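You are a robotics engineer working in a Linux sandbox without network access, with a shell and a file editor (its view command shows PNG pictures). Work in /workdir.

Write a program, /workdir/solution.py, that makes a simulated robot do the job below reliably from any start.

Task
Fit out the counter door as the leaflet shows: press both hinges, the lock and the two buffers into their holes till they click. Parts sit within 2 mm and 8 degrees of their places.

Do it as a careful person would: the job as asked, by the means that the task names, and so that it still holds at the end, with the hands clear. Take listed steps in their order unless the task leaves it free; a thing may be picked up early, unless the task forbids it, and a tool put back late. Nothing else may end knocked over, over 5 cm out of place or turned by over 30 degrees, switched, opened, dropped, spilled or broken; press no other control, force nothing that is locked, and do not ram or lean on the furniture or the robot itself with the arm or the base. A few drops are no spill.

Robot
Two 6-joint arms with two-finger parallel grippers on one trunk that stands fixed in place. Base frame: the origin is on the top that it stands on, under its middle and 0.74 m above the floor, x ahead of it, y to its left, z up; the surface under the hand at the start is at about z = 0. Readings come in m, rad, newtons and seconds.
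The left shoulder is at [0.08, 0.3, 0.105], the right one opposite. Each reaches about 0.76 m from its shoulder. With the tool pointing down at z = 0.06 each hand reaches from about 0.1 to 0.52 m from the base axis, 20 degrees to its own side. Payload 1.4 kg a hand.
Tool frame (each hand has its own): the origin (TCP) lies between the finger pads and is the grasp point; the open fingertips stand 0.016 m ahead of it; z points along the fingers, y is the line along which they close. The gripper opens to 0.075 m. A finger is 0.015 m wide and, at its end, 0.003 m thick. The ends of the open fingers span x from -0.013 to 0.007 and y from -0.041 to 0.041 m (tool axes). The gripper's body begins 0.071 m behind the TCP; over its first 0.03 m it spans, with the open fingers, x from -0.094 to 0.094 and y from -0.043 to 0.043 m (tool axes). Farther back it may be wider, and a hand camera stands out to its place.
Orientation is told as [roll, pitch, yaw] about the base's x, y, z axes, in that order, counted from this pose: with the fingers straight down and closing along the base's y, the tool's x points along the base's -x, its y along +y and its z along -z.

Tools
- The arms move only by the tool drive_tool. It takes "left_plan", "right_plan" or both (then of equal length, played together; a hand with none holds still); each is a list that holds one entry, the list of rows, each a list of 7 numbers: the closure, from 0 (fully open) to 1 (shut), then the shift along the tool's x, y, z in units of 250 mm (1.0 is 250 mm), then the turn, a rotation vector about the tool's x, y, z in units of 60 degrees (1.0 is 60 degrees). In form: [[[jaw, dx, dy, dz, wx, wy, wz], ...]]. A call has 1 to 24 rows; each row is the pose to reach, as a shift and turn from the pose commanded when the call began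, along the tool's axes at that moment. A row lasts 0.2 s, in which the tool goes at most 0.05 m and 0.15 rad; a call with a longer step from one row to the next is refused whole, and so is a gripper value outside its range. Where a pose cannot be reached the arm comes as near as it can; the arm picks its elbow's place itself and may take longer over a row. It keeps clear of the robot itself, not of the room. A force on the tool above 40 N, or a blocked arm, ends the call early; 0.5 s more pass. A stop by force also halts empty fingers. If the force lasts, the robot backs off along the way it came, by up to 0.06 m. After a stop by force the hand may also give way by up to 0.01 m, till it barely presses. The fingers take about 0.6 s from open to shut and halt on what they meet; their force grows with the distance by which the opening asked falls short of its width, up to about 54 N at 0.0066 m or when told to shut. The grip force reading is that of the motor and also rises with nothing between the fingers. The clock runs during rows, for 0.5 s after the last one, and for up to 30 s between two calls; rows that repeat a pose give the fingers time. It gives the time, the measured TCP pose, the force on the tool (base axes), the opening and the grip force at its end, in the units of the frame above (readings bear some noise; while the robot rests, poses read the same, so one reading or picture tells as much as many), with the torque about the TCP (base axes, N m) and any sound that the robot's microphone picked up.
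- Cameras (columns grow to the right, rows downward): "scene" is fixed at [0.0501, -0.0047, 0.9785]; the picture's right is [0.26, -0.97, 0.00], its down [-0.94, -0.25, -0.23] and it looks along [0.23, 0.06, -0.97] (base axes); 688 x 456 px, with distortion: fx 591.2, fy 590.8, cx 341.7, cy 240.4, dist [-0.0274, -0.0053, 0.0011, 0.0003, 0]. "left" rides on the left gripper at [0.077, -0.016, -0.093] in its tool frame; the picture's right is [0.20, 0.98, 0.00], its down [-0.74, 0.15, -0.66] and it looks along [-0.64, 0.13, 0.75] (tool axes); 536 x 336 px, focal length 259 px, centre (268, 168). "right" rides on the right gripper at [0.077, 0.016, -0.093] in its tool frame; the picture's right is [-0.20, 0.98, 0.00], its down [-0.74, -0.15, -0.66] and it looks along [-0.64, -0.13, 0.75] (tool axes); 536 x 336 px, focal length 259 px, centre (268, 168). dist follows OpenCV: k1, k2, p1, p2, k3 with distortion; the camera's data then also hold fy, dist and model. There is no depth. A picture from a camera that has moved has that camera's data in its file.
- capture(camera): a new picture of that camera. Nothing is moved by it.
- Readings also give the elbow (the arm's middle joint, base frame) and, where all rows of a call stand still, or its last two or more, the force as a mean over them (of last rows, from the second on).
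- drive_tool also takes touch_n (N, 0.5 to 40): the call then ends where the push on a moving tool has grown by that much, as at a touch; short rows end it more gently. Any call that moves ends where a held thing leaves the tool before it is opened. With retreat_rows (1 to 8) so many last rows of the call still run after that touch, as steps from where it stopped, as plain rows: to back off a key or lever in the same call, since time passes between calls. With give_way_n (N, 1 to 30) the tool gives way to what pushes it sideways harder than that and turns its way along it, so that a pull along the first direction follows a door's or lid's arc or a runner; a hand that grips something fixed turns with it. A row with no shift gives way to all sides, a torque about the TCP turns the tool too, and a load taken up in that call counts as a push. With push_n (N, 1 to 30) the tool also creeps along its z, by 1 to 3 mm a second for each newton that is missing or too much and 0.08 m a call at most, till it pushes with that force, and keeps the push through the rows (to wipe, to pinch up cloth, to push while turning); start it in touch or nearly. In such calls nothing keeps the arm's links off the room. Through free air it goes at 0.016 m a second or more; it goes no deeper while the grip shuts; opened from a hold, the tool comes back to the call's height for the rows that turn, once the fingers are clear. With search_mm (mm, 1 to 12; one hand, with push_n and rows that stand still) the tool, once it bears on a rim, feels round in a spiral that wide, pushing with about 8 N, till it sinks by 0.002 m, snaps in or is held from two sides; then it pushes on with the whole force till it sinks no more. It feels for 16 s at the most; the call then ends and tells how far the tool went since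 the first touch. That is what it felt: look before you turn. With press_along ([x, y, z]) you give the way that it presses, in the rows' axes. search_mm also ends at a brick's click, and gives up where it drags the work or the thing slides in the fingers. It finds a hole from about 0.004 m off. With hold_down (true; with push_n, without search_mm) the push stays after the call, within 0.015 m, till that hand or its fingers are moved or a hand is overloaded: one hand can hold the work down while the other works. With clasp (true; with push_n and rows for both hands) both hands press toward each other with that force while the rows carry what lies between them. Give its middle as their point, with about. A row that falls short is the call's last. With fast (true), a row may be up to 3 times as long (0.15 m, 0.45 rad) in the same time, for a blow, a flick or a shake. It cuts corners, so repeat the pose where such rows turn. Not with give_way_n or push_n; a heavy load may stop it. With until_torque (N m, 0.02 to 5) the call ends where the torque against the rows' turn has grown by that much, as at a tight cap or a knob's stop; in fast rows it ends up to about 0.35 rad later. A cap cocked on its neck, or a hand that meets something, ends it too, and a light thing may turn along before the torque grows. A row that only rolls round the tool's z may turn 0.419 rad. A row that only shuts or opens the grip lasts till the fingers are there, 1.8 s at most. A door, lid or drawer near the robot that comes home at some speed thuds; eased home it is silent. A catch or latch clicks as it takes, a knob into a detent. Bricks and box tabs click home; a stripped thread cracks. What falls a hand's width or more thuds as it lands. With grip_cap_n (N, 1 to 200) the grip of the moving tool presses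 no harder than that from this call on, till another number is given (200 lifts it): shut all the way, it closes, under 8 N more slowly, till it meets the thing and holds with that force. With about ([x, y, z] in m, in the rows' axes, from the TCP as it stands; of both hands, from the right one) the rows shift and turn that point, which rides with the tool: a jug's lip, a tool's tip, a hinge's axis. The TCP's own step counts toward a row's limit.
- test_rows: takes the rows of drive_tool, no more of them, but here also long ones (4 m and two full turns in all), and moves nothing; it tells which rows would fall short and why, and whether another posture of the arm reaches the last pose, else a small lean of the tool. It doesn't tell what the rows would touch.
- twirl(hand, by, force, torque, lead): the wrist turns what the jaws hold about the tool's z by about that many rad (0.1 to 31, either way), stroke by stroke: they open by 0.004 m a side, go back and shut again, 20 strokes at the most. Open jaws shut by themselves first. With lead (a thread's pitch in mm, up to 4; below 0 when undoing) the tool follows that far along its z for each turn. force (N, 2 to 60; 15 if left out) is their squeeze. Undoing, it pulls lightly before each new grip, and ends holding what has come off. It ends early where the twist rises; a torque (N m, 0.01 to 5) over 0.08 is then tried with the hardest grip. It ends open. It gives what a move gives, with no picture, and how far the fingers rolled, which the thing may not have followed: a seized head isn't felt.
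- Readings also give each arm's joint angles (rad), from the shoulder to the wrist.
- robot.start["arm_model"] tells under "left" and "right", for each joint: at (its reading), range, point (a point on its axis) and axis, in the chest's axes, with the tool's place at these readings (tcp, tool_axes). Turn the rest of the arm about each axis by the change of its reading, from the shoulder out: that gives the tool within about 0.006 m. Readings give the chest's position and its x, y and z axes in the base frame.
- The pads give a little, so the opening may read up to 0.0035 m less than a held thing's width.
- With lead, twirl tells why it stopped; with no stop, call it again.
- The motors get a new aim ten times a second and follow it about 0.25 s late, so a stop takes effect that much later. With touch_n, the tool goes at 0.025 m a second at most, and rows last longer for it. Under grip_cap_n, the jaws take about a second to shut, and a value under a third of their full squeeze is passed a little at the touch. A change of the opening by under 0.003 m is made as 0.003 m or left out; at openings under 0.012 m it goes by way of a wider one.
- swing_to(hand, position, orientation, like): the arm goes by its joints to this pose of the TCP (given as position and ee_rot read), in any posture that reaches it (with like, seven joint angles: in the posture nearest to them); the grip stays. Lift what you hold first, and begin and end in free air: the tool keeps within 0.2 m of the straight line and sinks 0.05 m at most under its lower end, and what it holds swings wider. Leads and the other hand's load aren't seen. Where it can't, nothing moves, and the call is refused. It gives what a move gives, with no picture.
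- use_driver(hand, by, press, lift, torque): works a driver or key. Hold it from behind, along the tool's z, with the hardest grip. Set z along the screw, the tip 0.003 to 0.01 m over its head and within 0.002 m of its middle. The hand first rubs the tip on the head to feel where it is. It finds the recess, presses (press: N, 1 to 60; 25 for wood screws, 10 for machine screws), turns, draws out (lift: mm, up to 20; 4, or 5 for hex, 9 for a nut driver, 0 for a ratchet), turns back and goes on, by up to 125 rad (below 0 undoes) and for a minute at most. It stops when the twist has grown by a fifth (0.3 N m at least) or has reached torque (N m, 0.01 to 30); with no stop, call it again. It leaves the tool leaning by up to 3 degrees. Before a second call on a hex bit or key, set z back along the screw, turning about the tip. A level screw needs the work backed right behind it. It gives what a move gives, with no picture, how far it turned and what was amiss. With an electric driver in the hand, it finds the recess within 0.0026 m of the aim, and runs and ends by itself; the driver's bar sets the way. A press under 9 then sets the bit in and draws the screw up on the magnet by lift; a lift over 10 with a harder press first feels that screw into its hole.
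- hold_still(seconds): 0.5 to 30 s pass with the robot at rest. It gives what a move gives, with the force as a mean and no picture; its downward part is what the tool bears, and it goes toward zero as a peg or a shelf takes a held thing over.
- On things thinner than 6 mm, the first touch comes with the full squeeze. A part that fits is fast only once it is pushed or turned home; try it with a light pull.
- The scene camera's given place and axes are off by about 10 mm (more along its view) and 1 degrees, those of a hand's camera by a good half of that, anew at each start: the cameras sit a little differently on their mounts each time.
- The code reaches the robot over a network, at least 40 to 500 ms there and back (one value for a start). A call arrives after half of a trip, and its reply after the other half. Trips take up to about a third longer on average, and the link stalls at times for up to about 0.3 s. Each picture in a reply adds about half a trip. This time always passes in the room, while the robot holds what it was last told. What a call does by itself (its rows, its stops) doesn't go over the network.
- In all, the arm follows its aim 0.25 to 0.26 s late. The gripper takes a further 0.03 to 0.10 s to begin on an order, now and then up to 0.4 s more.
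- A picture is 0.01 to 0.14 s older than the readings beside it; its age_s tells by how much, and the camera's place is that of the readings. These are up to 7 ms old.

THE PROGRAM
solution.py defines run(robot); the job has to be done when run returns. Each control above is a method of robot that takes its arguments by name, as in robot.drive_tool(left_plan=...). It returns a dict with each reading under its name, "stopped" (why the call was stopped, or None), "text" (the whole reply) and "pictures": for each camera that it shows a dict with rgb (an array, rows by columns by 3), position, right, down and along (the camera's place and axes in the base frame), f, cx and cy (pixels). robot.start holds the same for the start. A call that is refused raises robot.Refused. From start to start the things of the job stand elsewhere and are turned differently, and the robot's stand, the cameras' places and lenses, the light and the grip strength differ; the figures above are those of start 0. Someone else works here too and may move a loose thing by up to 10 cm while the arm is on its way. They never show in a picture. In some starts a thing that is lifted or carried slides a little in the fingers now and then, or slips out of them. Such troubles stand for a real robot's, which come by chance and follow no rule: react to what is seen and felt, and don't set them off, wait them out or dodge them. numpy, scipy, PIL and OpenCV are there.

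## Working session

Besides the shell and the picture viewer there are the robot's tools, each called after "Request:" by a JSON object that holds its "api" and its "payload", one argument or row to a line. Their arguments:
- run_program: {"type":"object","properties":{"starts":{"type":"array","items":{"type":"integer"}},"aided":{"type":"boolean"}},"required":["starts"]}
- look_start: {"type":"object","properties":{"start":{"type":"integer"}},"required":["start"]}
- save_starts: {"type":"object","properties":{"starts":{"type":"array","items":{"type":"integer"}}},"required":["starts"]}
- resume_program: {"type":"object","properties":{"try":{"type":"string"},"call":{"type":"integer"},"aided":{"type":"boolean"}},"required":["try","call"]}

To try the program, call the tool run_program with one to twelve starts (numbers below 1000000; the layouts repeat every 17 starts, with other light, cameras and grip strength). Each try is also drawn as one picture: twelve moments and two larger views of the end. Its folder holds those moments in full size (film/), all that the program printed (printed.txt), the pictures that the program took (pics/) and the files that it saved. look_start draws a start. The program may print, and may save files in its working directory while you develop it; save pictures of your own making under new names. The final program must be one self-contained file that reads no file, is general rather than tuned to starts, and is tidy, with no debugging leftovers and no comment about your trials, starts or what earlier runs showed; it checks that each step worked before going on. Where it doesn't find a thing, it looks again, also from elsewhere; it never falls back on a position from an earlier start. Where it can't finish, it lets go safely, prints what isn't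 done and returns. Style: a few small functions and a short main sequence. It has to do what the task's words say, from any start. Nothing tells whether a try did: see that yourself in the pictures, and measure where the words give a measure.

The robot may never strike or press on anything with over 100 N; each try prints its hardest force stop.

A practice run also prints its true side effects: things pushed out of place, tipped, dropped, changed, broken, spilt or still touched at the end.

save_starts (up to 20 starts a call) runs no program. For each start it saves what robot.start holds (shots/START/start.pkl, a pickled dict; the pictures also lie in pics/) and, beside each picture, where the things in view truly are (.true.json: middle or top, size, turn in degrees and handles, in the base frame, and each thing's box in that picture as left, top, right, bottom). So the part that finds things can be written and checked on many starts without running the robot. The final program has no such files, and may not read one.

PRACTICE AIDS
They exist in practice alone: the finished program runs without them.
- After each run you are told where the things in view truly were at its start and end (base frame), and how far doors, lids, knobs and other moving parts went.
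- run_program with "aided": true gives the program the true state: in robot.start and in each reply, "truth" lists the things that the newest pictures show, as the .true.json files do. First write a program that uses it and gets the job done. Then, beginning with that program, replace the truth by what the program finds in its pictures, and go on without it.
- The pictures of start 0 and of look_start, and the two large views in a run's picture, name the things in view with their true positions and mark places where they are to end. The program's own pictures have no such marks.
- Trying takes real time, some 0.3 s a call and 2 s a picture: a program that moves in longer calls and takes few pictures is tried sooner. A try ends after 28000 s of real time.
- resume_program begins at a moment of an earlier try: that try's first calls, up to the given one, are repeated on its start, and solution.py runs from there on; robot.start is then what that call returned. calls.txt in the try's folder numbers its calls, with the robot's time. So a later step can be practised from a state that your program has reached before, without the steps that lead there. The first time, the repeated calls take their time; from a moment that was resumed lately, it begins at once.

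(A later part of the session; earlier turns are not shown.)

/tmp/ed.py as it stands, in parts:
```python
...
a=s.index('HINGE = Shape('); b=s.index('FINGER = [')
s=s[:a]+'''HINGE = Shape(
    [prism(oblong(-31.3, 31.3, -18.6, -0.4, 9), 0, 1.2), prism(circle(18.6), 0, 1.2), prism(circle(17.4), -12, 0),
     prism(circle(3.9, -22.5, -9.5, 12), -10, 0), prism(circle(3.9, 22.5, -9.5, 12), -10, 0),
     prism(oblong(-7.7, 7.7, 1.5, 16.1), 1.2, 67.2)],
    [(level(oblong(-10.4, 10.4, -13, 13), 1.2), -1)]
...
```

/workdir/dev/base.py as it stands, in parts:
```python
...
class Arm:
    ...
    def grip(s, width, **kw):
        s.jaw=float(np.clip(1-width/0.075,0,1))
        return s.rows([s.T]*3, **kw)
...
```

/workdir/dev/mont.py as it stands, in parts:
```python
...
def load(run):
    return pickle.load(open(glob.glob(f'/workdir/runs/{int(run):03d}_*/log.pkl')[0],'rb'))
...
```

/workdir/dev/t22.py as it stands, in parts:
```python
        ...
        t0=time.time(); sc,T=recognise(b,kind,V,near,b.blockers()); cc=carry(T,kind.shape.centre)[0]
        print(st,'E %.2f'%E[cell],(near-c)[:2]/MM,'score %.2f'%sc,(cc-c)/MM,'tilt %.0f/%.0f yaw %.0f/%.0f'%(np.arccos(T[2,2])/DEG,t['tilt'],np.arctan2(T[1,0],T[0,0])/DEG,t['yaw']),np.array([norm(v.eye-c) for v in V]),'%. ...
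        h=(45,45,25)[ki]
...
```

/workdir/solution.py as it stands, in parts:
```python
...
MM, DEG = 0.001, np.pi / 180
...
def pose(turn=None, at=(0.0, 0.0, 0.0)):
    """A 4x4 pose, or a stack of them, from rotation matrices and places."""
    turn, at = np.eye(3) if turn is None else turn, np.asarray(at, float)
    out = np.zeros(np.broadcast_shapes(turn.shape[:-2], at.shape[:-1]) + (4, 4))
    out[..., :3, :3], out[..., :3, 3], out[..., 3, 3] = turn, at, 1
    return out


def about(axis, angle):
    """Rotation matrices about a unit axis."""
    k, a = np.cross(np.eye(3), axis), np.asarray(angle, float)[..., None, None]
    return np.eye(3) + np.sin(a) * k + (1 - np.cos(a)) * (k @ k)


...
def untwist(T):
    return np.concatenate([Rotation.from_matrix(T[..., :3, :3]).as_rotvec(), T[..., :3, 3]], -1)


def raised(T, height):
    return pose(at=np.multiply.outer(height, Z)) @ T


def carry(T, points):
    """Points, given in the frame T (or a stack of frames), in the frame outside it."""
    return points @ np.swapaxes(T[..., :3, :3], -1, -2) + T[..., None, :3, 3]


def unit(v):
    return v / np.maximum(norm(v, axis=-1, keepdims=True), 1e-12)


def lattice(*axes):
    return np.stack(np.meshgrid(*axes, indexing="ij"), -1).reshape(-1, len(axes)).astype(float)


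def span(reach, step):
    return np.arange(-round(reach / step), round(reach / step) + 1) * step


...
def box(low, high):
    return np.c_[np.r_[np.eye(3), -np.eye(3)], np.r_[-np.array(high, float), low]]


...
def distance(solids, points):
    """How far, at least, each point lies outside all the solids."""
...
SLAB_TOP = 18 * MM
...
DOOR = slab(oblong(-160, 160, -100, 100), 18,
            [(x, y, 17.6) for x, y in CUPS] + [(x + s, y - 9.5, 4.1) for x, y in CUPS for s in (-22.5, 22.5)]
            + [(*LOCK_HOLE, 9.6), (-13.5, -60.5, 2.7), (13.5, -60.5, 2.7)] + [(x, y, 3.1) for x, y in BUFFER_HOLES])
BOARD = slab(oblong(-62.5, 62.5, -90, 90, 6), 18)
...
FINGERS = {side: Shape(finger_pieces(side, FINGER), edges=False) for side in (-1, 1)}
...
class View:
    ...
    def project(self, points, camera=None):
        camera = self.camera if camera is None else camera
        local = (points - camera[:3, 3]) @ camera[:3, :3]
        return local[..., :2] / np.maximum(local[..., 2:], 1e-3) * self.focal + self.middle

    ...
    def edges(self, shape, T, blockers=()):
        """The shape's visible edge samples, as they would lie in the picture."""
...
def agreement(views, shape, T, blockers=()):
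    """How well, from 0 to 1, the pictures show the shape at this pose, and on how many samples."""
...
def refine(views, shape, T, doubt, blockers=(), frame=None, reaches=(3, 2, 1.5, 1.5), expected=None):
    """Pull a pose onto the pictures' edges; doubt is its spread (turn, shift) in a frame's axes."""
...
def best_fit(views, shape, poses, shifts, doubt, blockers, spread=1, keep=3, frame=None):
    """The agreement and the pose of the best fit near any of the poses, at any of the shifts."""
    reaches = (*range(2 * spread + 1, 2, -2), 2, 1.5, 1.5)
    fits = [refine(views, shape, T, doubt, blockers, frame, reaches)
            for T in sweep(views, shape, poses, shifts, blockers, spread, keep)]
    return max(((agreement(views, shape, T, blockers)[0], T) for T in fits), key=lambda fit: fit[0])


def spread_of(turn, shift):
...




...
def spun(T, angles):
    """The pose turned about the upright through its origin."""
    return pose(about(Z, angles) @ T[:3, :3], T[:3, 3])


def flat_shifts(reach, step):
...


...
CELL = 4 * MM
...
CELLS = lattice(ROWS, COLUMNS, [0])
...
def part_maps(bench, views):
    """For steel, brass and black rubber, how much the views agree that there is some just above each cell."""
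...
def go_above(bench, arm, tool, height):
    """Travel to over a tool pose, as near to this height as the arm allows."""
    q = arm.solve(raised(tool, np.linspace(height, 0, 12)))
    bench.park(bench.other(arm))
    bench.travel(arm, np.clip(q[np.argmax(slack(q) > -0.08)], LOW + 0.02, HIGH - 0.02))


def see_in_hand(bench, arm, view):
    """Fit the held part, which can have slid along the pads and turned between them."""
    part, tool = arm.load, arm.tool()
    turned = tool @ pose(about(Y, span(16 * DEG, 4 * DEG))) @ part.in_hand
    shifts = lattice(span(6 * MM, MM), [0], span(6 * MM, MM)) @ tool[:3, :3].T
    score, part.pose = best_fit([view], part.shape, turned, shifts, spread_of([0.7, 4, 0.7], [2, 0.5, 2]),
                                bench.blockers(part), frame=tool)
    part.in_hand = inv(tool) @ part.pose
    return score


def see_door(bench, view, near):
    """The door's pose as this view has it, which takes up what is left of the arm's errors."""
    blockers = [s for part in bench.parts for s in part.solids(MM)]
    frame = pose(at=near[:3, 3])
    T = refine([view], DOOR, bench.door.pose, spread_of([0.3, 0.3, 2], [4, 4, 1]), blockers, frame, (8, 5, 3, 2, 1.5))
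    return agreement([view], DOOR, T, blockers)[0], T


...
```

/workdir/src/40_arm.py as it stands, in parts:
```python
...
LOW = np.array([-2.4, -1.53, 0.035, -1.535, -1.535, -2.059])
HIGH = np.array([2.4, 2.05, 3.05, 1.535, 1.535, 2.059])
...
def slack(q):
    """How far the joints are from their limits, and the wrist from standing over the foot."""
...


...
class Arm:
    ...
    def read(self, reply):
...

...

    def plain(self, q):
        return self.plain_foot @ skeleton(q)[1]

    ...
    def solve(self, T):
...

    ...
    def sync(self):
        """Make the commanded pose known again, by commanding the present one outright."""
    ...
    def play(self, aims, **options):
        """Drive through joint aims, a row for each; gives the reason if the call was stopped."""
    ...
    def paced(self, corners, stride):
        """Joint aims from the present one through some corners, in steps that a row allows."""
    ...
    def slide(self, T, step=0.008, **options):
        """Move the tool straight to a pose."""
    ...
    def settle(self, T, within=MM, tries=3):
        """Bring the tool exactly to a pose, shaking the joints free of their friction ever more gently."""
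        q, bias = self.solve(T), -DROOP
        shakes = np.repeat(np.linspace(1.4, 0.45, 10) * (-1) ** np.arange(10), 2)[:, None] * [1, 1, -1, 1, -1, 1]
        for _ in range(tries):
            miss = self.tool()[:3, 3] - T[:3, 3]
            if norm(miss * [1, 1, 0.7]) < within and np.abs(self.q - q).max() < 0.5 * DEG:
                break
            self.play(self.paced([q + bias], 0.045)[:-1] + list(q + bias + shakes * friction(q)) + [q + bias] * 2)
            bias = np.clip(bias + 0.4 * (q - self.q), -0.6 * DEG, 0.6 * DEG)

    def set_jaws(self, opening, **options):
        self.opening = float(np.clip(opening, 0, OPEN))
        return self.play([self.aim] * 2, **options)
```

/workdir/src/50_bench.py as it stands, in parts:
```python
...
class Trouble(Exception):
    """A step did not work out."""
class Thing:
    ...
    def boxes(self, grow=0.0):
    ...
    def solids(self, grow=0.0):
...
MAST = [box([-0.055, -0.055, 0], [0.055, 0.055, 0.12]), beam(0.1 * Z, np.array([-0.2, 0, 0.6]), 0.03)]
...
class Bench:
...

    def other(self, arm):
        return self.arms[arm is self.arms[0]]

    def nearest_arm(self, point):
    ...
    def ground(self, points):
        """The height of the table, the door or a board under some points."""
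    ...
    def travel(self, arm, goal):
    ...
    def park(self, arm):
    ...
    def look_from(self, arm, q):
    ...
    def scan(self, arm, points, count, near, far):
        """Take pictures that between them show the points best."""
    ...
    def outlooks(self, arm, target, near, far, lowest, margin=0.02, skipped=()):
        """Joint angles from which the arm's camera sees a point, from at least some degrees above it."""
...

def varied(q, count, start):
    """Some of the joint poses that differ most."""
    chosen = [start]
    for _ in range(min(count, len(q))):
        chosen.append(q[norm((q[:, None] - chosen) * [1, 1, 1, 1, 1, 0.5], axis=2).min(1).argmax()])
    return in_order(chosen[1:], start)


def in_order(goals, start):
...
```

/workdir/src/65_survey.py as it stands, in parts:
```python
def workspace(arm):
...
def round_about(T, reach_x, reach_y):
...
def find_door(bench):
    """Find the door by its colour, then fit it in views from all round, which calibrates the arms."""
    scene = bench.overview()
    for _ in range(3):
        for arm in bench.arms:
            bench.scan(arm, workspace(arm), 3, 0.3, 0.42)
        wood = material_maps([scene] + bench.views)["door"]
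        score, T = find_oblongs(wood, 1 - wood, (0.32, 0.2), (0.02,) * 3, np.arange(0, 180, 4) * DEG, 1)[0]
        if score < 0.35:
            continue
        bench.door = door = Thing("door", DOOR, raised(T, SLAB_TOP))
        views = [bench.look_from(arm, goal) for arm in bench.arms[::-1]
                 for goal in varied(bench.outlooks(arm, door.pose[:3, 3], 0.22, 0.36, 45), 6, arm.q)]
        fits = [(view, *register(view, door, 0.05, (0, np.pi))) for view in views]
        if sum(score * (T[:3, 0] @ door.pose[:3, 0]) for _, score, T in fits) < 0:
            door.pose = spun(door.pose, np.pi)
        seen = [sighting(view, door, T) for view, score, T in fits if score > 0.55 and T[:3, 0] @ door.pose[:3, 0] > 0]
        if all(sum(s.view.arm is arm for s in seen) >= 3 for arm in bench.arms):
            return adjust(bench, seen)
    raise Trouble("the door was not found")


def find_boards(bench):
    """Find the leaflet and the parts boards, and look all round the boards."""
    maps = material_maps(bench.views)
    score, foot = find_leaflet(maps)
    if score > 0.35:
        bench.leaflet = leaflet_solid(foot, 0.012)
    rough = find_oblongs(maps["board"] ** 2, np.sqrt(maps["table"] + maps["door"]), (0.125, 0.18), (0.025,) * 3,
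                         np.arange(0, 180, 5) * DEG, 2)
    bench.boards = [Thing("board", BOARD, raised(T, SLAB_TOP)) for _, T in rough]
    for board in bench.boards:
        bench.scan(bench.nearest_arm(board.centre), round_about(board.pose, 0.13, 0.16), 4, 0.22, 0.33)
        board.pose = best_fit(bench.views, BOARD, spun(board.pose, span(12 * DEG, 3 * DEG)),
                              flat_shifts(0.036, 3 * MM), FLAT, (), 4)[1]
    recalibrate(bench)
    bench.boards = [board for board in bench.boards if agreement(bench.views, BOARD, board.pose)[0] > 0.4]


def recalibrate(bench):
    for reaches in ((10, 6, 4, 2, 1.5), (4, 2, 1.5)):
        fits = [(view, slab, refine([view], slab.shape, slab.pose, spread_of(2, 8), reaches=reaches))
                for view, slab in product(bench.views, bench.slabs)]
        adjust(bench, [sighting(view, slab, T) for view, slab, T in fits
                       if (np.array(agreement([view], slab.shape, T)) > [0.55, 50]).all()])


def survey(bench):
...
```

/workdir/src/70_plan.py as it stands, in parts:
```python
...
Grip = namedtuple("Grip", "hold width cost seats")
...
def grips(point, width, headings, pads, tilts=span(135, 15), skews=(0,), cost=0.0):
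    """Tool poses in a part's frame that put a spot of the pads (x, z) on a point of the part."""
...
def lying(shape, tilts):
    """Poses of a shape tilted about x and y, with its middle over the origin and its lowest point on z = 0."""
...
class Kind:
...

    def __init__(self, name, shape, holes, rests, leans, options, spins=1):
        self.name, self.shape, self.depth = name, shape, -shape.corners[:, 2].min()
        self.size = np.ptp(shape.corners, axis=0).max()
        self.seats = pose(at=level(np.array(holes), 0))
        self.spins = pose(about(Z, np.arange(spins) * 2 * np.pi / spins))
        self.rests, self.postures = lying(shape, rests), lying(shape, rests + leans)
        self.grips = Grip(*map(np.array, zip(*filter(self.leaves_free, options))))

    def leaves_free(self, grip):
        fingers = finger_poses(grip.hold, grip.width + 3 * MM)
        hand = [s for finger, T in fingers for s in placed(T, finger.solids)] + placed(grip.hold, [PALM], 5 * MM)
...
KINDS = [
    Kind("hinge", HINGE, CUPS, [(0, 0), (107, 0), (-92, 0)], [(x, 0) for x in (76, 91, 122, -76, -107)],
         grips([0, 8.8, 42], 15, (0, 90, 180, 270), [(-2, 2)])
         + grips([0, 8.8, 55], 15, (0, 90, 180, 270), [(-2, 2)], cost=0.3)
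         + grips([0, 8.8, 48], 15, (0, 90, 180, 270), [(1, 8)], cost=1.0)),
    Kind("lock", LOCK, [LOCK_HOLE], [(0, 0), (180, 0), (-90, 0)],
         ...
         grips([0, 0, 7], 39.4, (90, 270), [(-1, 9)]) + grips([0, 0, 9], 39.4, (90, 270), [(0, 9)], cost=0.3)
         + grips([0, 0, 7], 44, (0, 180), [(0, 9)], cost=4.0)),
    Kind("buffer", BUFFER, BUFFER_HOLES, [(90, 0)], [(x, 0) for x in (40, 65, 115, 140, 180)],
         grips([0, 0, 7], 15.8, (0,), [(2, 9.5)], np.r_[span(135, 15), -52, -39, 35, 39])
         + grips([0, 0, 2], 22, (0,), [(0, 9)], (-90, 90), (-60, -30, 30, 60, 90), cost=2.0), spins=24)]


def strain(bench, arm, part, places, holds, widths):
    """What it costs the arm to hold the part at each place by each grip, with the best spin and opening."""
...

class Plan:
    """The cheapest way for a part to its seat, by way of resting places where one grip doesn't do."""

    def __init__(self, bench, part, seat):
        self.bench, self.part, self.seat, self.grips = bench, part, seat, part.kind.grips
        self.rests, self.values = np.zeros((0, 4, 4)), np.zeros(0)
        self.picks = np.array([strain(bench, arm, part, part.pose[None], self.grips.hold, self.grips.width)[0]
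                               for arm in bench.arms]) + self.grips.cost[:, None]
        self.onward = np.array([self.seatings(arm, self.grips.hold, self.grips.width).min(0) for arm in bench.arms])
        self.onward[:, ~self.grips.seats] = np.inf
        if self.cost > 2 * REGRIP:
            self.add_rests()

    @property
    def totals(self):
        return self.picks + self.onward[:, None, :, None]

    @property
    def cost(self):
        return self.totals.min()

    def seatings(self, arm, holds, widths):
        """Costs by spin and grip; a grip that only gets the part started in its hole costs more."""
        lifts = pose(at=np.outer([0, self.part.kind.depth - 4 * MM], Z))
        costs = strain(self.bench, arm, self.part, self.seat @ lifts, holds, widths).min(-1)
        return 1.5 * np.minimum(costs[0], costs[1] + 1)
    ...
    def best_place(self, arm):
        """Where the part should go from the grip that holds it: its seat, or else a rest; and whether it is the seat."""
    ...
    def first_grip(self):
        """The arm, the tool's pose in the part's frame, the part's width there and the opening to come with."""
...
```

```bash
cd /workdir; cat > src/75_parts.py <<'E'
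# ---------------------------------------------------------------- finding the parts

FEET = [box([0, y - 0.11, -1], [0.12, y + 0.11, 1]) for y in (-0.3, 0.3)]


class Part(Thing):
    def __init__(self, kind, T=None):
        super().__init__(kind.name, kind.shape, T)
        self.kind, self.in_hand, self.home, self.failures = kind, None, False, 0


def peaks(bench, kind, views):
    """The likeliest places of a part, going by its colour."""
    evidence = part_maps(bench, views)[KINDS.index(kind)].astype("f4")
    fine, wide = (cv2.GaussianBlur(evidence, (0, 0), share * kind.size / CELL).ravel() for share in (0.2, 0.8))
    points = CELLS + np.outer(bench.ground(CELLS) + 0.01, Z)
    taken = MAST + FEET + bench.leaflet + [solid for part in bench.parts for solid in part.boxes(3 * MM)]
    evidence = (fine - wide) * (distance(taken, points) > 0)
    evidence *= norm(points - carry(bench.door.pose, KINDS[1].seats[:, :3, 3]), axis=1) > 0.016
    found = []
    while len(found) < 3 and evidence.max() > kind.faintest:
        found.append(points[evidence.argmax()])
        log("  peak", kind.name, found[-1], round(evidence.max(), 2))  #dev
        evidence *= norm(points - found[-1], axis=1) > 0.01 + 0.6 * kind.size
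    return found


def recognise(bench, kind, views, near):
    """The agreement and the pose of the best fit of a kind of part near a point, however it lies there."""
    reach = 0.008 + 0.3 * kind.size
    grounds = np.unique(bench.ground(near + flat_shifts(reach + 0.01, 5 * MM)))
    postures = [raised(kind.postures, ground) for ground in grounds]
    if SLAB_TOP in grounds:
        postures.append(raised(lying(kind.shape, [(0, 0)]), SLAB_TOP - kind.depth + np.array([0, 4 * MM])))
    yaws = pose(about(Z, np.arange(0, 2 * np.pi, min(0.009 / kind.size, 15 * DEG))), near * [1, 1, 0])
    return best_fit(views, kind.shape, yaws @ np.concatenate(postures)[:, None], flat_shifts(reach, reach / 10),
                    spread_of([4, 4, 8], [4, 4, 1]), bench.blockers(), 2)


def close_views(bench, near):
    arm = bench.nearest_arm(near)
    bench.park(bench.other(arm))
    q = np.zeros((0, 6))
    for closest in (0.13, 0.17, 0.21, 0.25, 0.3):
        if len(q) < 30:
            q = np.vstack([q, bench.outlooks(arm, near, closest, closest + 0.04, 45)])
    eyes = (arm.tool(q, q) @ arm.mount)[:, :3, 3]
    return [bench.look_from(arm, goal) for goal in varied(q, 3, arm.q, unit(eyes - near))]


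def inspect(bench, part, near):
    """Look closely at a spot, and say whether the part is there."""
    views = close_views(bench, near)
    score, T = recognise(bench, part.kind, views, near)
    shown = [agreement([view], part.shape, T, bench.blockers(), 2) for view in views]
    log("  inspect", part.name, carry(T, part.shape.centre)[0], "tilt %.0f" % (np.arccos(T[2, 2]) / DEG), round(score, 2), np.array(shown).T.ravel(), fit=(views, part.shape, T, bench.blockers()))  #dev
    if score < 0.45 or any(share < 0.2 and count > 30 for share, count in shown):
        return False
    part.pose = T
    bench.parts.append(part)
    return True


def search(bench, part, views, last=None):
    """Look for a part in the views at hand, then round its likeliest place, then farther and farther out."""
    for areas in ([0.13], [0.22], [0.22, *bench.boards], bench.arms, bench.arms, []):
        for near in peaks(bench, part.kind, views):
            if inspect(bench, part, near):
                return True
            last = near if last is None else last
        first = len(bench.views)
        for area in areas:
            if isinstance(area, Arm):
                bench.scan(area, workspace(area), 8, 0.24, 0.36)
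            elif isinstance(area, Thing):
                bench.scan(bench.nearest_arm(area.centre), round_about(area.pose, 0.15, 0.18), 5, 0.22, 0.33)
            elif last is not None:
                bench.scan(bench.nearest_arm(last), round_about(pose(at=last), area, area), 4, 0.22, 0.33)
        views = bench.views[first:]
    return False


def find_parts(bench):
    """Find the tallest parts first, so that the hands may come lower for the others."""
    views = list(bench.views)
    for kind in KINDS:
        bench.headroom = kind.headroom
        for _ in kind.seats:
            search(bench, Part(kind), views)
    bench.headroom = 0.0


def find_again(bench, part):
    """Find a part that has been let go of, or that is not where it was."""
    last = part.centre * [1, 1, 0]
    last[2] = bench.ground(last[None])[0] + 0.01
    bench.parts.remove(part)
    bench.headroom = part.kind.headroom
    try:
        return inspect(bench, part, last) or search(bench, part, [], last)
    finally:
        bench.headroom = 0.0
E
cat > src/80_handle.py <<'E'
# ---------------------------------------------------------------- taking, placing and pressing

def go_above(bench, arm, tool, height):
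    """Travel to over a tool pose, as near to this height as the arm allows."""
    q = arm.solve(raised(tool, np.linspace(height, 0, 12)))
    bench.park(bench.other(arm))
    bench.travel(arm, np.clip(q[np.argmax(slack(q) > -0.08)], LOW + 0.02, HIGH - 0.02))


def rise(arm, height):
    arm.slide(raised(arm.tool(), height), step=0.005)


def push(arm, force, aims=None, **options):
    """Press straight down with a force."""
    here, below = arm.plain(arm.solve(raised(arm.tool(), np.array([0, -5 * MM]))))
    down = unit((inv(here) @ below)[:3, 3])
    arm.play([arm.aim] * 3 if aims is None else aims, push_n=force, press_along=down.tolist(), **options)


def see_part(bench, part, view):
    """Fit a part that should lie about where it was found."""
    blockers = bench.blockers(part)
    if agreement([view], part.shape, part.pose, blockers)[1] > 25:
        shifts = lattice(span(5 * MM, MM), span(5 * MM, MM), [0]) @ view.camera[:3, :3].T
        score, T = best_fit([view], part.shape, [part.pose[None]], shifts, spread_of([0.7, 0.7, 1.5], [1, 1, 0.3]), blockers)
        log("  see part %.2f" % score, (T - part.pose)[:3, 3] / MM, fit=([view], part.shape, T, blockers))  #dev
        if score < 0.4:
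            raise Trouble(f"the {part.name} is not where it was")
        part.pose = T


def see_in_hand(bench, arm, view):
    """Fit the held part, which can have slid along the pads and turned between them."""
    part, tool = arm.load, arm.tool()
    for slid, turned in ((3 * MM, 6 * DEG), (12 * MM, 40 * DEG)):
        poses = tool @ pose(about(Y, span(turned, 3 * DEG))) @ part.in_hand
        shifts = lattice(span(slid, MM), [0], span(slid, MM)) @ tool[:3, :3].T
        score, T = best_fit([view], part.shape, [poses], shifts, spread_of([0.7, 2, 0.7], [2, 0.5, 2]),
                            bench.blockers(part), frame=tool)
        log("  in hand %.2f" % score, untwist(inv(tool) @ T @ inv(part.in_hand)) / spread_of(1, 1), arm.width, fit=([view], part.shape, T, bench.blockers(part)))  #dev
        if score > 0.45 and arm.holds:
            part.pose, part.in_hand = T, inv(tool) @ T
            return
    raise Trouble(f"the {part.name} slipped")


def see_door(bench, view, near):
    """The door's pose as this view has it, which takes up what is left of the arm's errors."""
    blockers = [solid for part in bench.parts for solid in part.solids(MM)]
    T = refine([view], DOOR, bench.door.pose, spread_of([0.3, 0.3, 2], [4, 4, 1]), blockers, pose(at=near), (8, 5, 3, 2, 1.5))
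    score, count = agreement([view], DOOR, T, blockers)
    log("  door %.2f %d" % (score, count), (carry(T @ inv(bench.door.pose), near[None])[0] - near) / MM, fit=([view], DOOR, T, blockers))  #dev
    if score < 0.35 and count > 30:
        raise Trouble("the door is not where it was")
    return T


def pick(bench, plan):
    """Take a part and lift it clear; gives the arm that holds it."""
    part, (arm, hold, width, opening) = plan.part, plan.first_grip()
    log("pick", part.name, arm.hand, "cost %.1f" % plan.cost, "tilts %.0f %.0f" % tuple(np.arccos(-T[2, 2]) / DEG * np.sign(T[2, 0]) for T in (part.pose @ hold, hold)), width, opening)  #dev
    tips = carry(part.pose @ hold, FINGERS[1].skin)[:, 2].min()
    arm.set_jaws(opening)
    go_above(bench, arm, part.pose @ hold, carry(part.pose, part.shape.corners)[:, 2].max() - tips + 12 * MM)
    see_part(bench, part, bench.snap(arm))
    tool = part.pose @ hold
    arm.slide(tool, step=0.005, touch_n=8)
    if norm((arm.tool() - tool)[:3, 3]) > 4 * MM:
        raise Trouble(f"the fingers met something by the {part.name}")
    arm.settle(tool, 1.3 * MM)
    arm.set_jaws(0)
    log("  gripped", untwist(inv(tool) @ arm.tool()) / spread_of(1, 1), arm.width)  #dev
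    if not arm.holds:
        raise Trouble(f"the fingers missed the {part.name}")
    part.in_hand, arm.load = inv(arm.tool()) @ part.pose, part
    part.in_hand[1, 3] = inv(hold)[1, 3]
    arm.sync()
    rise(arm, 0.032)
    see_in_hand(bench, arm, bench.snap(arm))
    return arm


def let_go(bench, arm):
    """Open the fingers and lift them clear of the part."""
    part = arm.load
    arm.set_jaws(arm.width + 0.01)
    arm.load = None
    tips = carry(arm.tool(), FINGERS[1].skin)[:, 2].min()
    rise(arm, np.clip(carry(part.pose, part.shape.corners)[:, 2].max() - tips, 0, 0.06) + 0.02)


def set_down(bench, arm):
    """Lower the held part on to what is under it, and let go."""
    part = arm.load
    if arm.holds:
        skin = carry(arm.tool() @ part.in_hand, part.shape.corners)
        arm.slide(raised(arm.tool(), min((bench.ground(skin) - skin[:, 2]).max(), 0)), step=0.005, touch_n=5)
    part.pose = arm.tool() @ part.in_hand
    let_go(bench, arm)


def look_at_fit(bench, arm, spot):
    """The place of the hole under the held part, from a picture that shows both."""
    view = bench.snap(arm)
    see_in_hand(bench, arm, view)
    place = see_door(bench, view, (bench.door.pose @ spot)[:3, 3]) @ spot
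    log("  fit", untwist(inv(place) @ arm.load.pose) / spread_of(1, 1))  #dev
    return place


def feel_in(arm, place):
    """Lower the held part into its hole, feeling round for it where it lands on the rim."""
    part = arm.load

    def proud():
        return (arm.tool() @ part.in_hand - place)[2, 3]

    push(arm, 5)
    log("  light", untwist(inv(place) @ arm.tool() @ part.in_hand) / spread_of(1, 1), said(arm))  #dev
    if proud() > part.kind.depth / 2:
        push(arm, 10, search_mm=3)
        log("  search", untwist(inv(place) @ arm.tool() @ part.in_hand) / spread_of(1, 1), said(arm))  #dev
    if proud() > part.kind.depth / 2 and len(part.kind.spins) == 1:
        held = arm.tool() @ part.in_hand
        push(arm, 8, arm.paced(arm.solve(spun(held, 5 * DEG * np.sin(np.arange(1, 21) * np.pi / 10)) @ inv(part.in_hand)), 0.01))
        log("  twist", untwist(inv(place) @ arm.tool() @ part.in_hand) / spread_of(1, 1), said(arm))  #dev


def insert(bench, arm, spot):
    """Put the held part into its hole, and push it home if the fingers leave room for that."""
    part, depth = arm.load, arm.load.kind.depth
    go_above(bench, arm, bench.door.pose @ spot @ inv(part.in_hand), depth + 0.018)
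    for _ in range(4):
        for height in (7 * MM, 3 * MM):
            place = look_at_fit(bench, arm, spot)
            arm.settle(raised(place, depth + height) @ inv(part.in_hand))
        feel_in(arm, place)
        place = look_at_fit(bench, arm, spot)
        if (part.pose - place)[2, 3] < 0.6 * depth:
            break
        rise(arm, 8 * MM)
    else:
        raise Trouble(f"the {part.name} did not find its hole")
    if carry(inv(part.in_hand), FINGERS[1].skin)[:, 2].min() > 0:
        push(arm, 30)
        log("  firm", untwist(inv(place) @ arm.tool() @ part.in_hand) / spread_of(1, 1), said(arm))  #dev
    part.pose = raised(bench.door.pose @ spot, MM)
    let_go(bench, arm)


def press(bench, part):
    """Press a part that stands in its hole with the shut fingertips."""
    arm, hold = fingertips_on(bench, part)
    arm.set_jaws(0)
    go_above(bench, arm, part.pose @ hold, 0.018)
    shift = see_door(bench, bench.snap(arm), part.centre) @ inv(bench.door.pose)
    tool = shift @ part.pose @ hold
    arm.settle(raised(tool, 6 * MM), 1.5 * MM)
    push(arm, 30)
    log("  press", arm.hand, untwist(inv(tool) @ arm.tool()) / spread_of(1, 1), said(arm))  #dev
    rise(arm, 0.03)
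    arm.set_jaws(0.03)
    return arm
E
cat > src/90_main.py <<'E'
# ---------------------------------------------------------------- the job

def stands_in(bench, part, spot):
    """Whether the part stands in the hole at a spot of the door, pressed home or not."""
    off = inv(bench.door.pose @ spot) @ part.pose
    return (norm(off[:2, 3]) < 4 * MM and off[2, 3] < 0.7 * part.kind.depth and off[2, 2] > np.cos(20 * DEG)
            and (len(part.kind.spins) > 1 or off[0, 0] > np.cos(15 * DEG)))


def next_plan(bench, kind):
    """The cheapest first step of the cheapest way to share out the loose parts among the free holes."""
    parts = [part for part in bench.parts if part.kind is kind]
    free = [spot for spot in kind.seats if not any(stands_in(bench, part, spot) for part in parts)]
    loose = [part for part in parts if not any(stands_in(bench, part, spot) for spot in kind.seats)]
    plans = [[Plan(bench, part, spot) for spot in free] for part in loose]
    shares = [[row[k] for row, k in zip(plans, order)] for order in permutations(range(len(free)), len(loose))]
    return min(min(shares, key=lambda share: sum(min(plan.cost, 99) for plan in share)), key=lambda plan: plan.cost)


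def is_home(bench, part, arm, clicks):
    """Whether the part has clicked, and a picture shows it in its place."""
    view = bench.snap(arm)
    shift = see_door(bench, view, part.centre) @ inv(bench.door.pose)
    seat = min(bench.door.pose @ part.kind.seats, key=lambda T: norm(T[:3, 3] - part.centre))
    score, count = agreement([view], part.shape, shift @ seat, bench.blockers(part), 1.5)
    log("  home? %.2f %d" % (score, count), bench.clicks - clicks, fit=([view], part.shape, shift @ seat, bench.blockers(part)))  #dev
    if bench.clicks > clicks and (score > 0.35 or count < 20):
        part.pose, part.home = seat, True
    return part.home


def advance(bench, part, plan):
    """Bring a part to its hole and press it home, or put it down where it can be gripped better."""
    clicks = bench.clicks
    if plan:
        arm = pick(bench, plan)
        place, seats = plan.best_place(arm)
        if not seats:
            log("  lay", place[:3, 3], "tilt %.0f" % (np.arccos(place[2, 2]) / DEG))  #dev
            go_above(bench, arm, place @ inv(part.in_hand), 0.02)
            see_in_hand(bench, arm, bench.snap(arm))
            return set_down(bench, arm)
        insert(bench, arm, inv(bench.door.pose) @ place)
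    for _ in range(2):
        if bench.clicks == clicks:
            arm = press(bench, part)
    is_home(bench, part, arm, clicks)


def back_off(bench):
    for arm in bench.arms:
        if arm.load:
            set_down(bench, arm)
        elif arm.tool()[2, 3] < 0.12:
            arm.set_jaws(max(arm.opening, 0.03))
            rise(arm, 0.04)


def fit(bench, kind):
    """Fit all parts of a kind, trying afresh from wherever a part has got to."""
    for _ in range(10 * len(kind.seats)):
        waiting = [part for part in bench.parts if part.kind is kind and not part.home]
        if not waiting:
            return
        standing = [part for part in waiting for spot in kind.seats if stands_in(bench, part, spot)]
        plan = None if standing else next_plan(bench, kind)
        part = plan.part if plan else standing[0]
        try:
            advance(bench, part, plan)
        except Trouble as trouble:
            print(f"Trying again: {trouble}")
            part.failures += 1
            back_off(bench)
        if not part.home:
            find_again(bench, part)


def run(robot):
    bench = Bench(robot)
    try:
        survey(bench)
        find_parts(bench)
        for kind in KINDS:
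            fit(bench, kind)
        for arm in bench.arms:
            bench.park(arm)
    except Trouble as trouble:
        print(f"Stopped: {trouble}")
        back_off(bench)
    for kind in KINDS:
        done = sum(part.home for part in bench.parts if part.kind is kind)
        if done < len(kind.seats):
            print(f"Not done: {len(kind.seats) - done} of {len(kind.seats)} {kind.name}(s)")
E
python - <<'E'
p='/workdir/src/70_plan.py'; s=open(p).read()
s=s.replace('def __init__(self, name, shape, holes, rests, leans, options, spins=1):','def __init__(self, name, shape, holes, rests, leans, options, top, headroom, faintest, spins=1):')
s=s.replace('''        self.grips = Grip(*map(np.array, zip(*filter(self.leaves_free, options))))
''','''        self.grips = Grip(*map(np.array, zip(*filter(self.leaves_free, options))))
        self.presses = np.array([grip.hold for grip in grips(top, 0, range(0, 360, 30), [(0, 14.3)], span(20, 10))])
        self.headroom, self.faintest = headroom, faintest
''')
s=s.replace('[(1, 8)], cost=1.0)),','[(1, 8)], cost=1.0),\n         top=[0, 8.8, 67.2], headroom=0.1, faintest=0.12),')
s=s.replace('[(0, 9)], cost=4.0)),','[(0, 9)], cost=4.0),\n         top=[0, 2, 13], headroom=0.04, faintest=0.2),')
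s=s.replace('cost=2.0), spins=24)]','cost=2.0),\n         top=[0, 0, 11.3], headroom=0.005, faintest=0.25, spins=24)]')
s=s.replace('''    def __init__(self, bench, part, seat):
        self.bench, self.part, self.seat, self.grips = bench, part, seat, part.kind.grips''','''    def __init__(self, bench, part, spot):
        self.bench, self.part, self.seat, self.grips = bench, part, bench.door.pose @ spot, part.kind.grips''')
s=s.replace('''        self.onward = np.array([self.seatings''','''        self.picks += bench.dice.uniform(0, part.failures, (2, 1, len(self.grips.cost), 1))
        self.onward = np.array([self.seatings''')
s=s.replace('''class Plan:''','''def fingertips_on(bench, part):
    """The arm, and the tool's pose in the part's frame, with which to press on its top."""
    holds = part.kind.presses
    costs = np.array([strain(bench, arm, part, part.pose[None], holds, np.zeros(len(holds)))[0, 0, :, 1] for arm in bench.arms])
    if not np.isfinite(costs).any():
        raise Trouble(f"no fingertip reaches the {part.name}")
    hand, k = np.unravel_index(costs.argmin(), costs.shape)
    return bench.arms[hand], holds[k]


class Plan:''')
open(p,'w').write(s)

p='/workdir/src/50_bench.py'; s=open(p).read()
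s=s.replace('''def varied(q, count, start):
    """Some of the joint poses that differ most."""
    chosen = [start]
    for _ in range(min(count, len(q))):
        chosen.append(q[norm((q[:, None] - chosen) * [1, 1, 1, 1, 1, 0.5], axis=2).min(1).argmax()])
    return in_order(chosen[1:], start)''','''def varied(q, count, start, traits):
    """Some of the joint poses whose traits differ most."""
    chosen = [0][:len(q)]
    while len(chosen) < min(count, len(q)):
        chosen.append(norm(traits[:, None] - traits[chosen], axis=2).min(1).argmax())
    return in_order(q[chosen], start)''')
s=s.replace('''    def other(self''','''    @property
    def clicks(self):
        return sum(arm.clicks for arm in self.arms)

    def other(self''')
open(p,'w').write(s)

p='/workdir/src/65_survey.py'; s=open(p).read()
s=s.replace('''        views = [bench.look_from(arm, goal) for arm in bench.arms[::-1]
                 for goal in varied(bench.outlooks(arm, door.pose[:3, 3], 0.22, 0.36, 45), 6, arm.q)]
''','''        views = []
        for arm in bench.arms[::-1]:
            bench.park(bench.other(arm))
            q = bench.outlooks(arm, door.pose[:3, 3], 0.22, 0.36, 45)
            views += [bench.look_from(arm, goal) for goal in varied(q, 6, arm.q, q * [1, 1, 1, 1, 1, 0.5])]
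''')
s=s.replace('score > 0.55 and','score > 0.5 and').replace('> [0.55, 50]','> [0.5, 40]')
s=s.replace('BOARD, spun(board.pose, span(12 * DEG, 3 * DEG)),','BOARD, [spun(board.pose, span(12 * DEG, 3 * DEG))],')
s=s.replace('agreement(bench.views, BOARD, board.pose)[0] > 0.4','agreement(bench.views, BOARD, board.pose, play=2)[0] > 0.4')
open(p,'w').write(s)

p='/workdir/src/40_arm.py'; s=open(p).read()
s=s.replace("self.paced([q + bias], 0.045)[:-1] + list","self.paced([q + bias], 0.045) + list")
s=s.replace('''    def plain(self, q):''','''    @property
    def holds(self):
        return self.opening == 0 and self.width > 2 * MM

    def plain(self, q):''')
s=s.replace('''        return self.play([self.aim] * 2, **options)''','''        return self.play([self.aim] * 4, **options)''')
open(p,'w').write(s)
E
cat > dev/build.sh <<'E'
#!/bin/bash
# usage: build.sh [dev files...]  (none: final)
cd /workdir
for f in src/[0-9]*.py; do cat $f; echo; echo; done | sed -e :a -e '/^\n*$/{$d;N;ba' -e '}' > solution.py
if [ $# = 0 ]; then sed -i '/#dev$/d' solution.py; fi
for f in "$@"; do echo; echo; cat dev/$f; done >> solution.py
python -m py_compile solution.py && wc -l solution.py
E
cat > dev/wrap.py <<'E'
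# ======== dev wrapper
import pickle, time, traceback
NOTES, CALLS, LINES, BENCH = [], [], [], []
def note(**kw): NOTES.append(dict(kw, call=len(CALLS)))
def said(arm):
    r = [c[2] for c in CALLS if c[0] == 'drive_tool'][-1]
    return 'F%s ' % r[arm.hand + '_ft_force'] + ' | '.join(l[:150] for l in r['text'].split('\n') if not l.startswith(('left', 'right', 'chest', 'clock')))
def log(*a, fit=None):
    s = '%d t%.0f ' % (len(CALLS), TAP.clock) + ' '.join(str(x.round(3) if isinstance(x, np.ndarray) and np.abs(x).max() < 0.9 else x.round(1) if isinstance(x, np.ndarray) else x) for x in a)
    LINES.append(s)
    if fit:
        views, shape, T, blockers = fit
        note(text=s, marks=[(v.n, v.edges(shape, T, blockers).pixel, v.project(carry(T, shape.centre))[0]) for v in views])
_snap = Bench.snap
def snap(self, arm):
    v = _snap(self, arm); v.n = len(CALLS) - 1; BENCH[:] = [self]
    return v
Bench.snap = snap
_print = print
def print(*a): log(*a); _print(*a)
def save_bench(bench, name='bench.pkl'):
    d = dict(views=[dict(v.__dict__, arm=v.arm.hand, rgb=None) for v in bench.views], door=bench.door.pose, boards=[b.pose for b in bench.boards], leaflet=bench.leaflet,
             arms=[{k: v for k, v in a.__dict__.items() if k not in ('robot', 'load', 'reply')} for a in bench.arms], parts=[(p.name, p.pose) for p in bench.parts])
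    pickle.dump(d, open(name, 'wb'))
_next_plan = next_plan
def next_plan(bench, kind):
    save_bench(bench, 'bench%d.pkl' % len(CALLS)); log('plan', kind.name)
    return _next_plan(bench, kind)
class Tap:
    def __init__(s, robot): s.r = robot; s.start = robot.start; s.Refused = robot.Refused; s.clock = 0
    def __getattr__(s, name):
        def call(**kw):
            try: out = getattr(s.r, name)(**kw)
            except s.r.Refused as e:
                CALLS.append((name, kw, {'refused': str(e)})); print('REFUSED', name, str(e)[:200]); raise
            keep = dict(out)
            keep['pictures'] = {k: dict(p, rgb=cv2.imencode('.png', p['rgb'])[1]) for k, p in (out.get('pictures') or {}).items()}
            CALLS.append((name, kw, keep)); s.clock = out.get('clock', s.clock)
            if out.get('stopped') or out.get('heard'): log('    !', out.get('stopped') or '', out.get('heard') or '')
            return out
        return call
_run = run
def run(robot):
    global TAP
    np.set_printoptions(precision=3, suppress=True, linewidth=200)
    t = time.process_time(); TAP = tap = Tap(robot)
    try: _run(tap)
    except Exception: print(traceback.format_exc()[-1200:])
    finally:
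        pickle.dump(dict(start=robot.start, calls=CALLS, notes=NOTES), open('log.pkl', 'wb'))
        print('cpu %.0f s, pictures %d' % (time.process_time() - t, sum(c[0] == 'capture' for c in CALLS)))
        open('log.txt', 'w').write('\n'.join(LINES) + '\n')
E
dev/build.sh wrap.py
```

```text
1599 solution.py
```

Request:
{"api": "run_program", "payload": {
  "starts": [0,7]
}}

```text
start 0: the program ran to its end; ended at 3827 s after 1431 calls; force stops 0; side effects: none; picture: runs/017_start0/film.png
truly, at the start (base frame, m): counter door blank middle [0.247, 0.026, 0.009], turned 22.0 degrees; concealed hinge middle [0.366, 0.27, 0.046], turned 2.0 degrees; concealed hinge middle [0.36, -0.255, 0.046], turned -180.0 degrees; brass cupboard lock middle [0.272, -0.232, 0.016], turned 0.0 degrees; door buffer middle [0.266, 0.342, 0.008], turned -149.0 degrees; door buffer middle [0.219, -0.247, 0.008], turned 112.0 degrees; hinge parts board middle [0.326, 0.268, 0.009], turned -88.0 degrees; lock parts board middle [0.32, -0.255, 0.009], turned -90.0 degrees; counter door leaflet middle [0.572, 0.037, 0.133], turned -88.0 degrees
truly, at the end (base frame, m): counter door blank middle [0.255, 0.024, 0.009], turned 19.0 degrees; concealed hinge middle [0.366, 0.27, 0.046], turned 2.0 degrees; concealed hinge middle [0.139, 0.068, 0.048], turned 19.0 degrees; brass cupboard lock middle [0.279, -0.048, 0.018], turned 19.0 degrees; door buffer middle [0.182, 0.004, 0.026], turned 0.0 degrees; door buffer middle [0.219, -0.247, 0.008], turned 112.0 degrees; hinge parts board middle [0.326, 0.268, 0.009], turned -88.0 degrees
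Trying again: no free way for the right arm
Trying again: no free way for the right arm
Trying again: no free way for the right arm
Trying again: no free way for the right arm
Trying again: the fingers met something by the buffer
Trying again: stopped in row 24 (right hand): the held thing left the tool; the commanded pose is now the measured one
Trying again: the buffer slipped
Trying again: stopped in row 18 (right hand): the held thing left the tool; the commanded pose is now the measured one
Trying again: the fingers met something by the buffer
Trying again: stopped in row 3 (right hand): the held thing left the tool; the commanded pose is now the measured one
Trying again: the buffer did not find its hole
Trying again: the fingers met something by the buffer
Trying again: the buffer slipped
Trying again: stopped in row 24 (right hand): the arm was blocked (forearm on something outside); the commanded pose is now the measured one
Not done: 2 of 2 hinge(s)
Not done: 1 of 1 lock(s)
Not done: 2 of 2 buffer(s)
cpu 492 s, pictures 369

start 7: the program ran to its end; ended at 888 s after 319 calls; force stops 0; side effects: none; picture: runs/017_start7/film.png
truly, at the start (base frame, m): counter door blank middle [0.252, -0.05, 0.009], turned 89.0 degrees; concealed hinge middle [0.358, 0.219, 0.046], turned -11.0 degrees; concealed hinge middle [0.36, -0.305, 0.046], turned -180.0 degrees; brass cupboard lock middle [0.272, -0.282, 0.016], turned 0.0 degrees; door buffer middle [0.233, 0.338, 0.008], turned 1.0 degrees; door buffer middle [0.27, -0.34, 0.019], turned -90.0 degrees; lock parts board middle [0.32, -0.305, 0.009], turned -90.0 degrees; hinge parts board middle [0.319, 0.226, 0.009], turned -101.0 degrees; counter door leaflet middle [0.57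, -0.048, 0.133], turned -93.0 degrees
truly, at the end (base frame, m): counter door blank middle [0.252, -0.05, 0.009], turned 89.0 degrees; concealed hinge middle [0.111, 0.039, 0.018], turned 107.0 degrees; concealed hinge middle [0.165, 0.046, 0.05], turned 89.0 degrees; brass cupboard lock middle [0.272, -0.282, 0.016], turned 0.0 degrees; door buffer middle [0.233, 0.338, 0.008], turned 1.0 degrees; door buffer middle [0.27, -0.34, 0.019], turned -90.0 degrees; hinge parts board middle [0.319, 0.226, 0.009], turned -101.0 degrees
Trying again: no free way for the left arm
Trying again: no free way for the left arm
Trying again: the hinge slipped
Trying again: the hinge is not where it was
Trying again: the hinge slipped
Trying again: no grip reaches it
^^^^^^^^^^^^^^^^^^^^^^^^^^^^^^^^^^^^^^^^^^^^^^^^^^^^^^^^^^^^^^^^^^^^^^^^^^^^^^^^^^^^^^^^^^^^^^^^^^^^^^^^^^^^^^^^^^^^^^^
  File "solution.py", line 1556, in log
    s = '%d t%.0f ' % (len(CALLS), TAP.clock) + ' '.join(str(x.round(3) if isinstance(x, np.ndarray) and np.abs(x).max() < 0.9 else x.round(1) if isinstance(x, np.ndarray) else x) for x in a)
                                                ~~~~~~~~^^^^^^^^^^^^^^^^^^^^^^^^^^^^^^^^^^^^^^^^^^^^^^^^^^^^^^^^^^^^^^^^^^^^^^^^^^^^^^^^^^^^^^^^^^^^^^^^^^^^^^^^^^^^^^^^^^^^^^^^^^^^^^^^^^^^^^^
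  File "solution.py", line 1556, in <genexpr>
    s = '%d t%.0f ' % (len(CALLS), TAP.clock) + ' '.join(str(x.round(3) if isinstance(x, np.ndarray) and np.abs(x).max() < 0.9 else x.round(1) if isinstance(x, np.ndarray) else x) for x in a)
                                                                                                         ~~~~~~~~~~~~~^^
    return umr_maximum(a, axis, None, out, keepdims, initial, where)
ValueError: zero-size array to reduction operation maximum which has no identity

cpu 136 s, pictures 112
```

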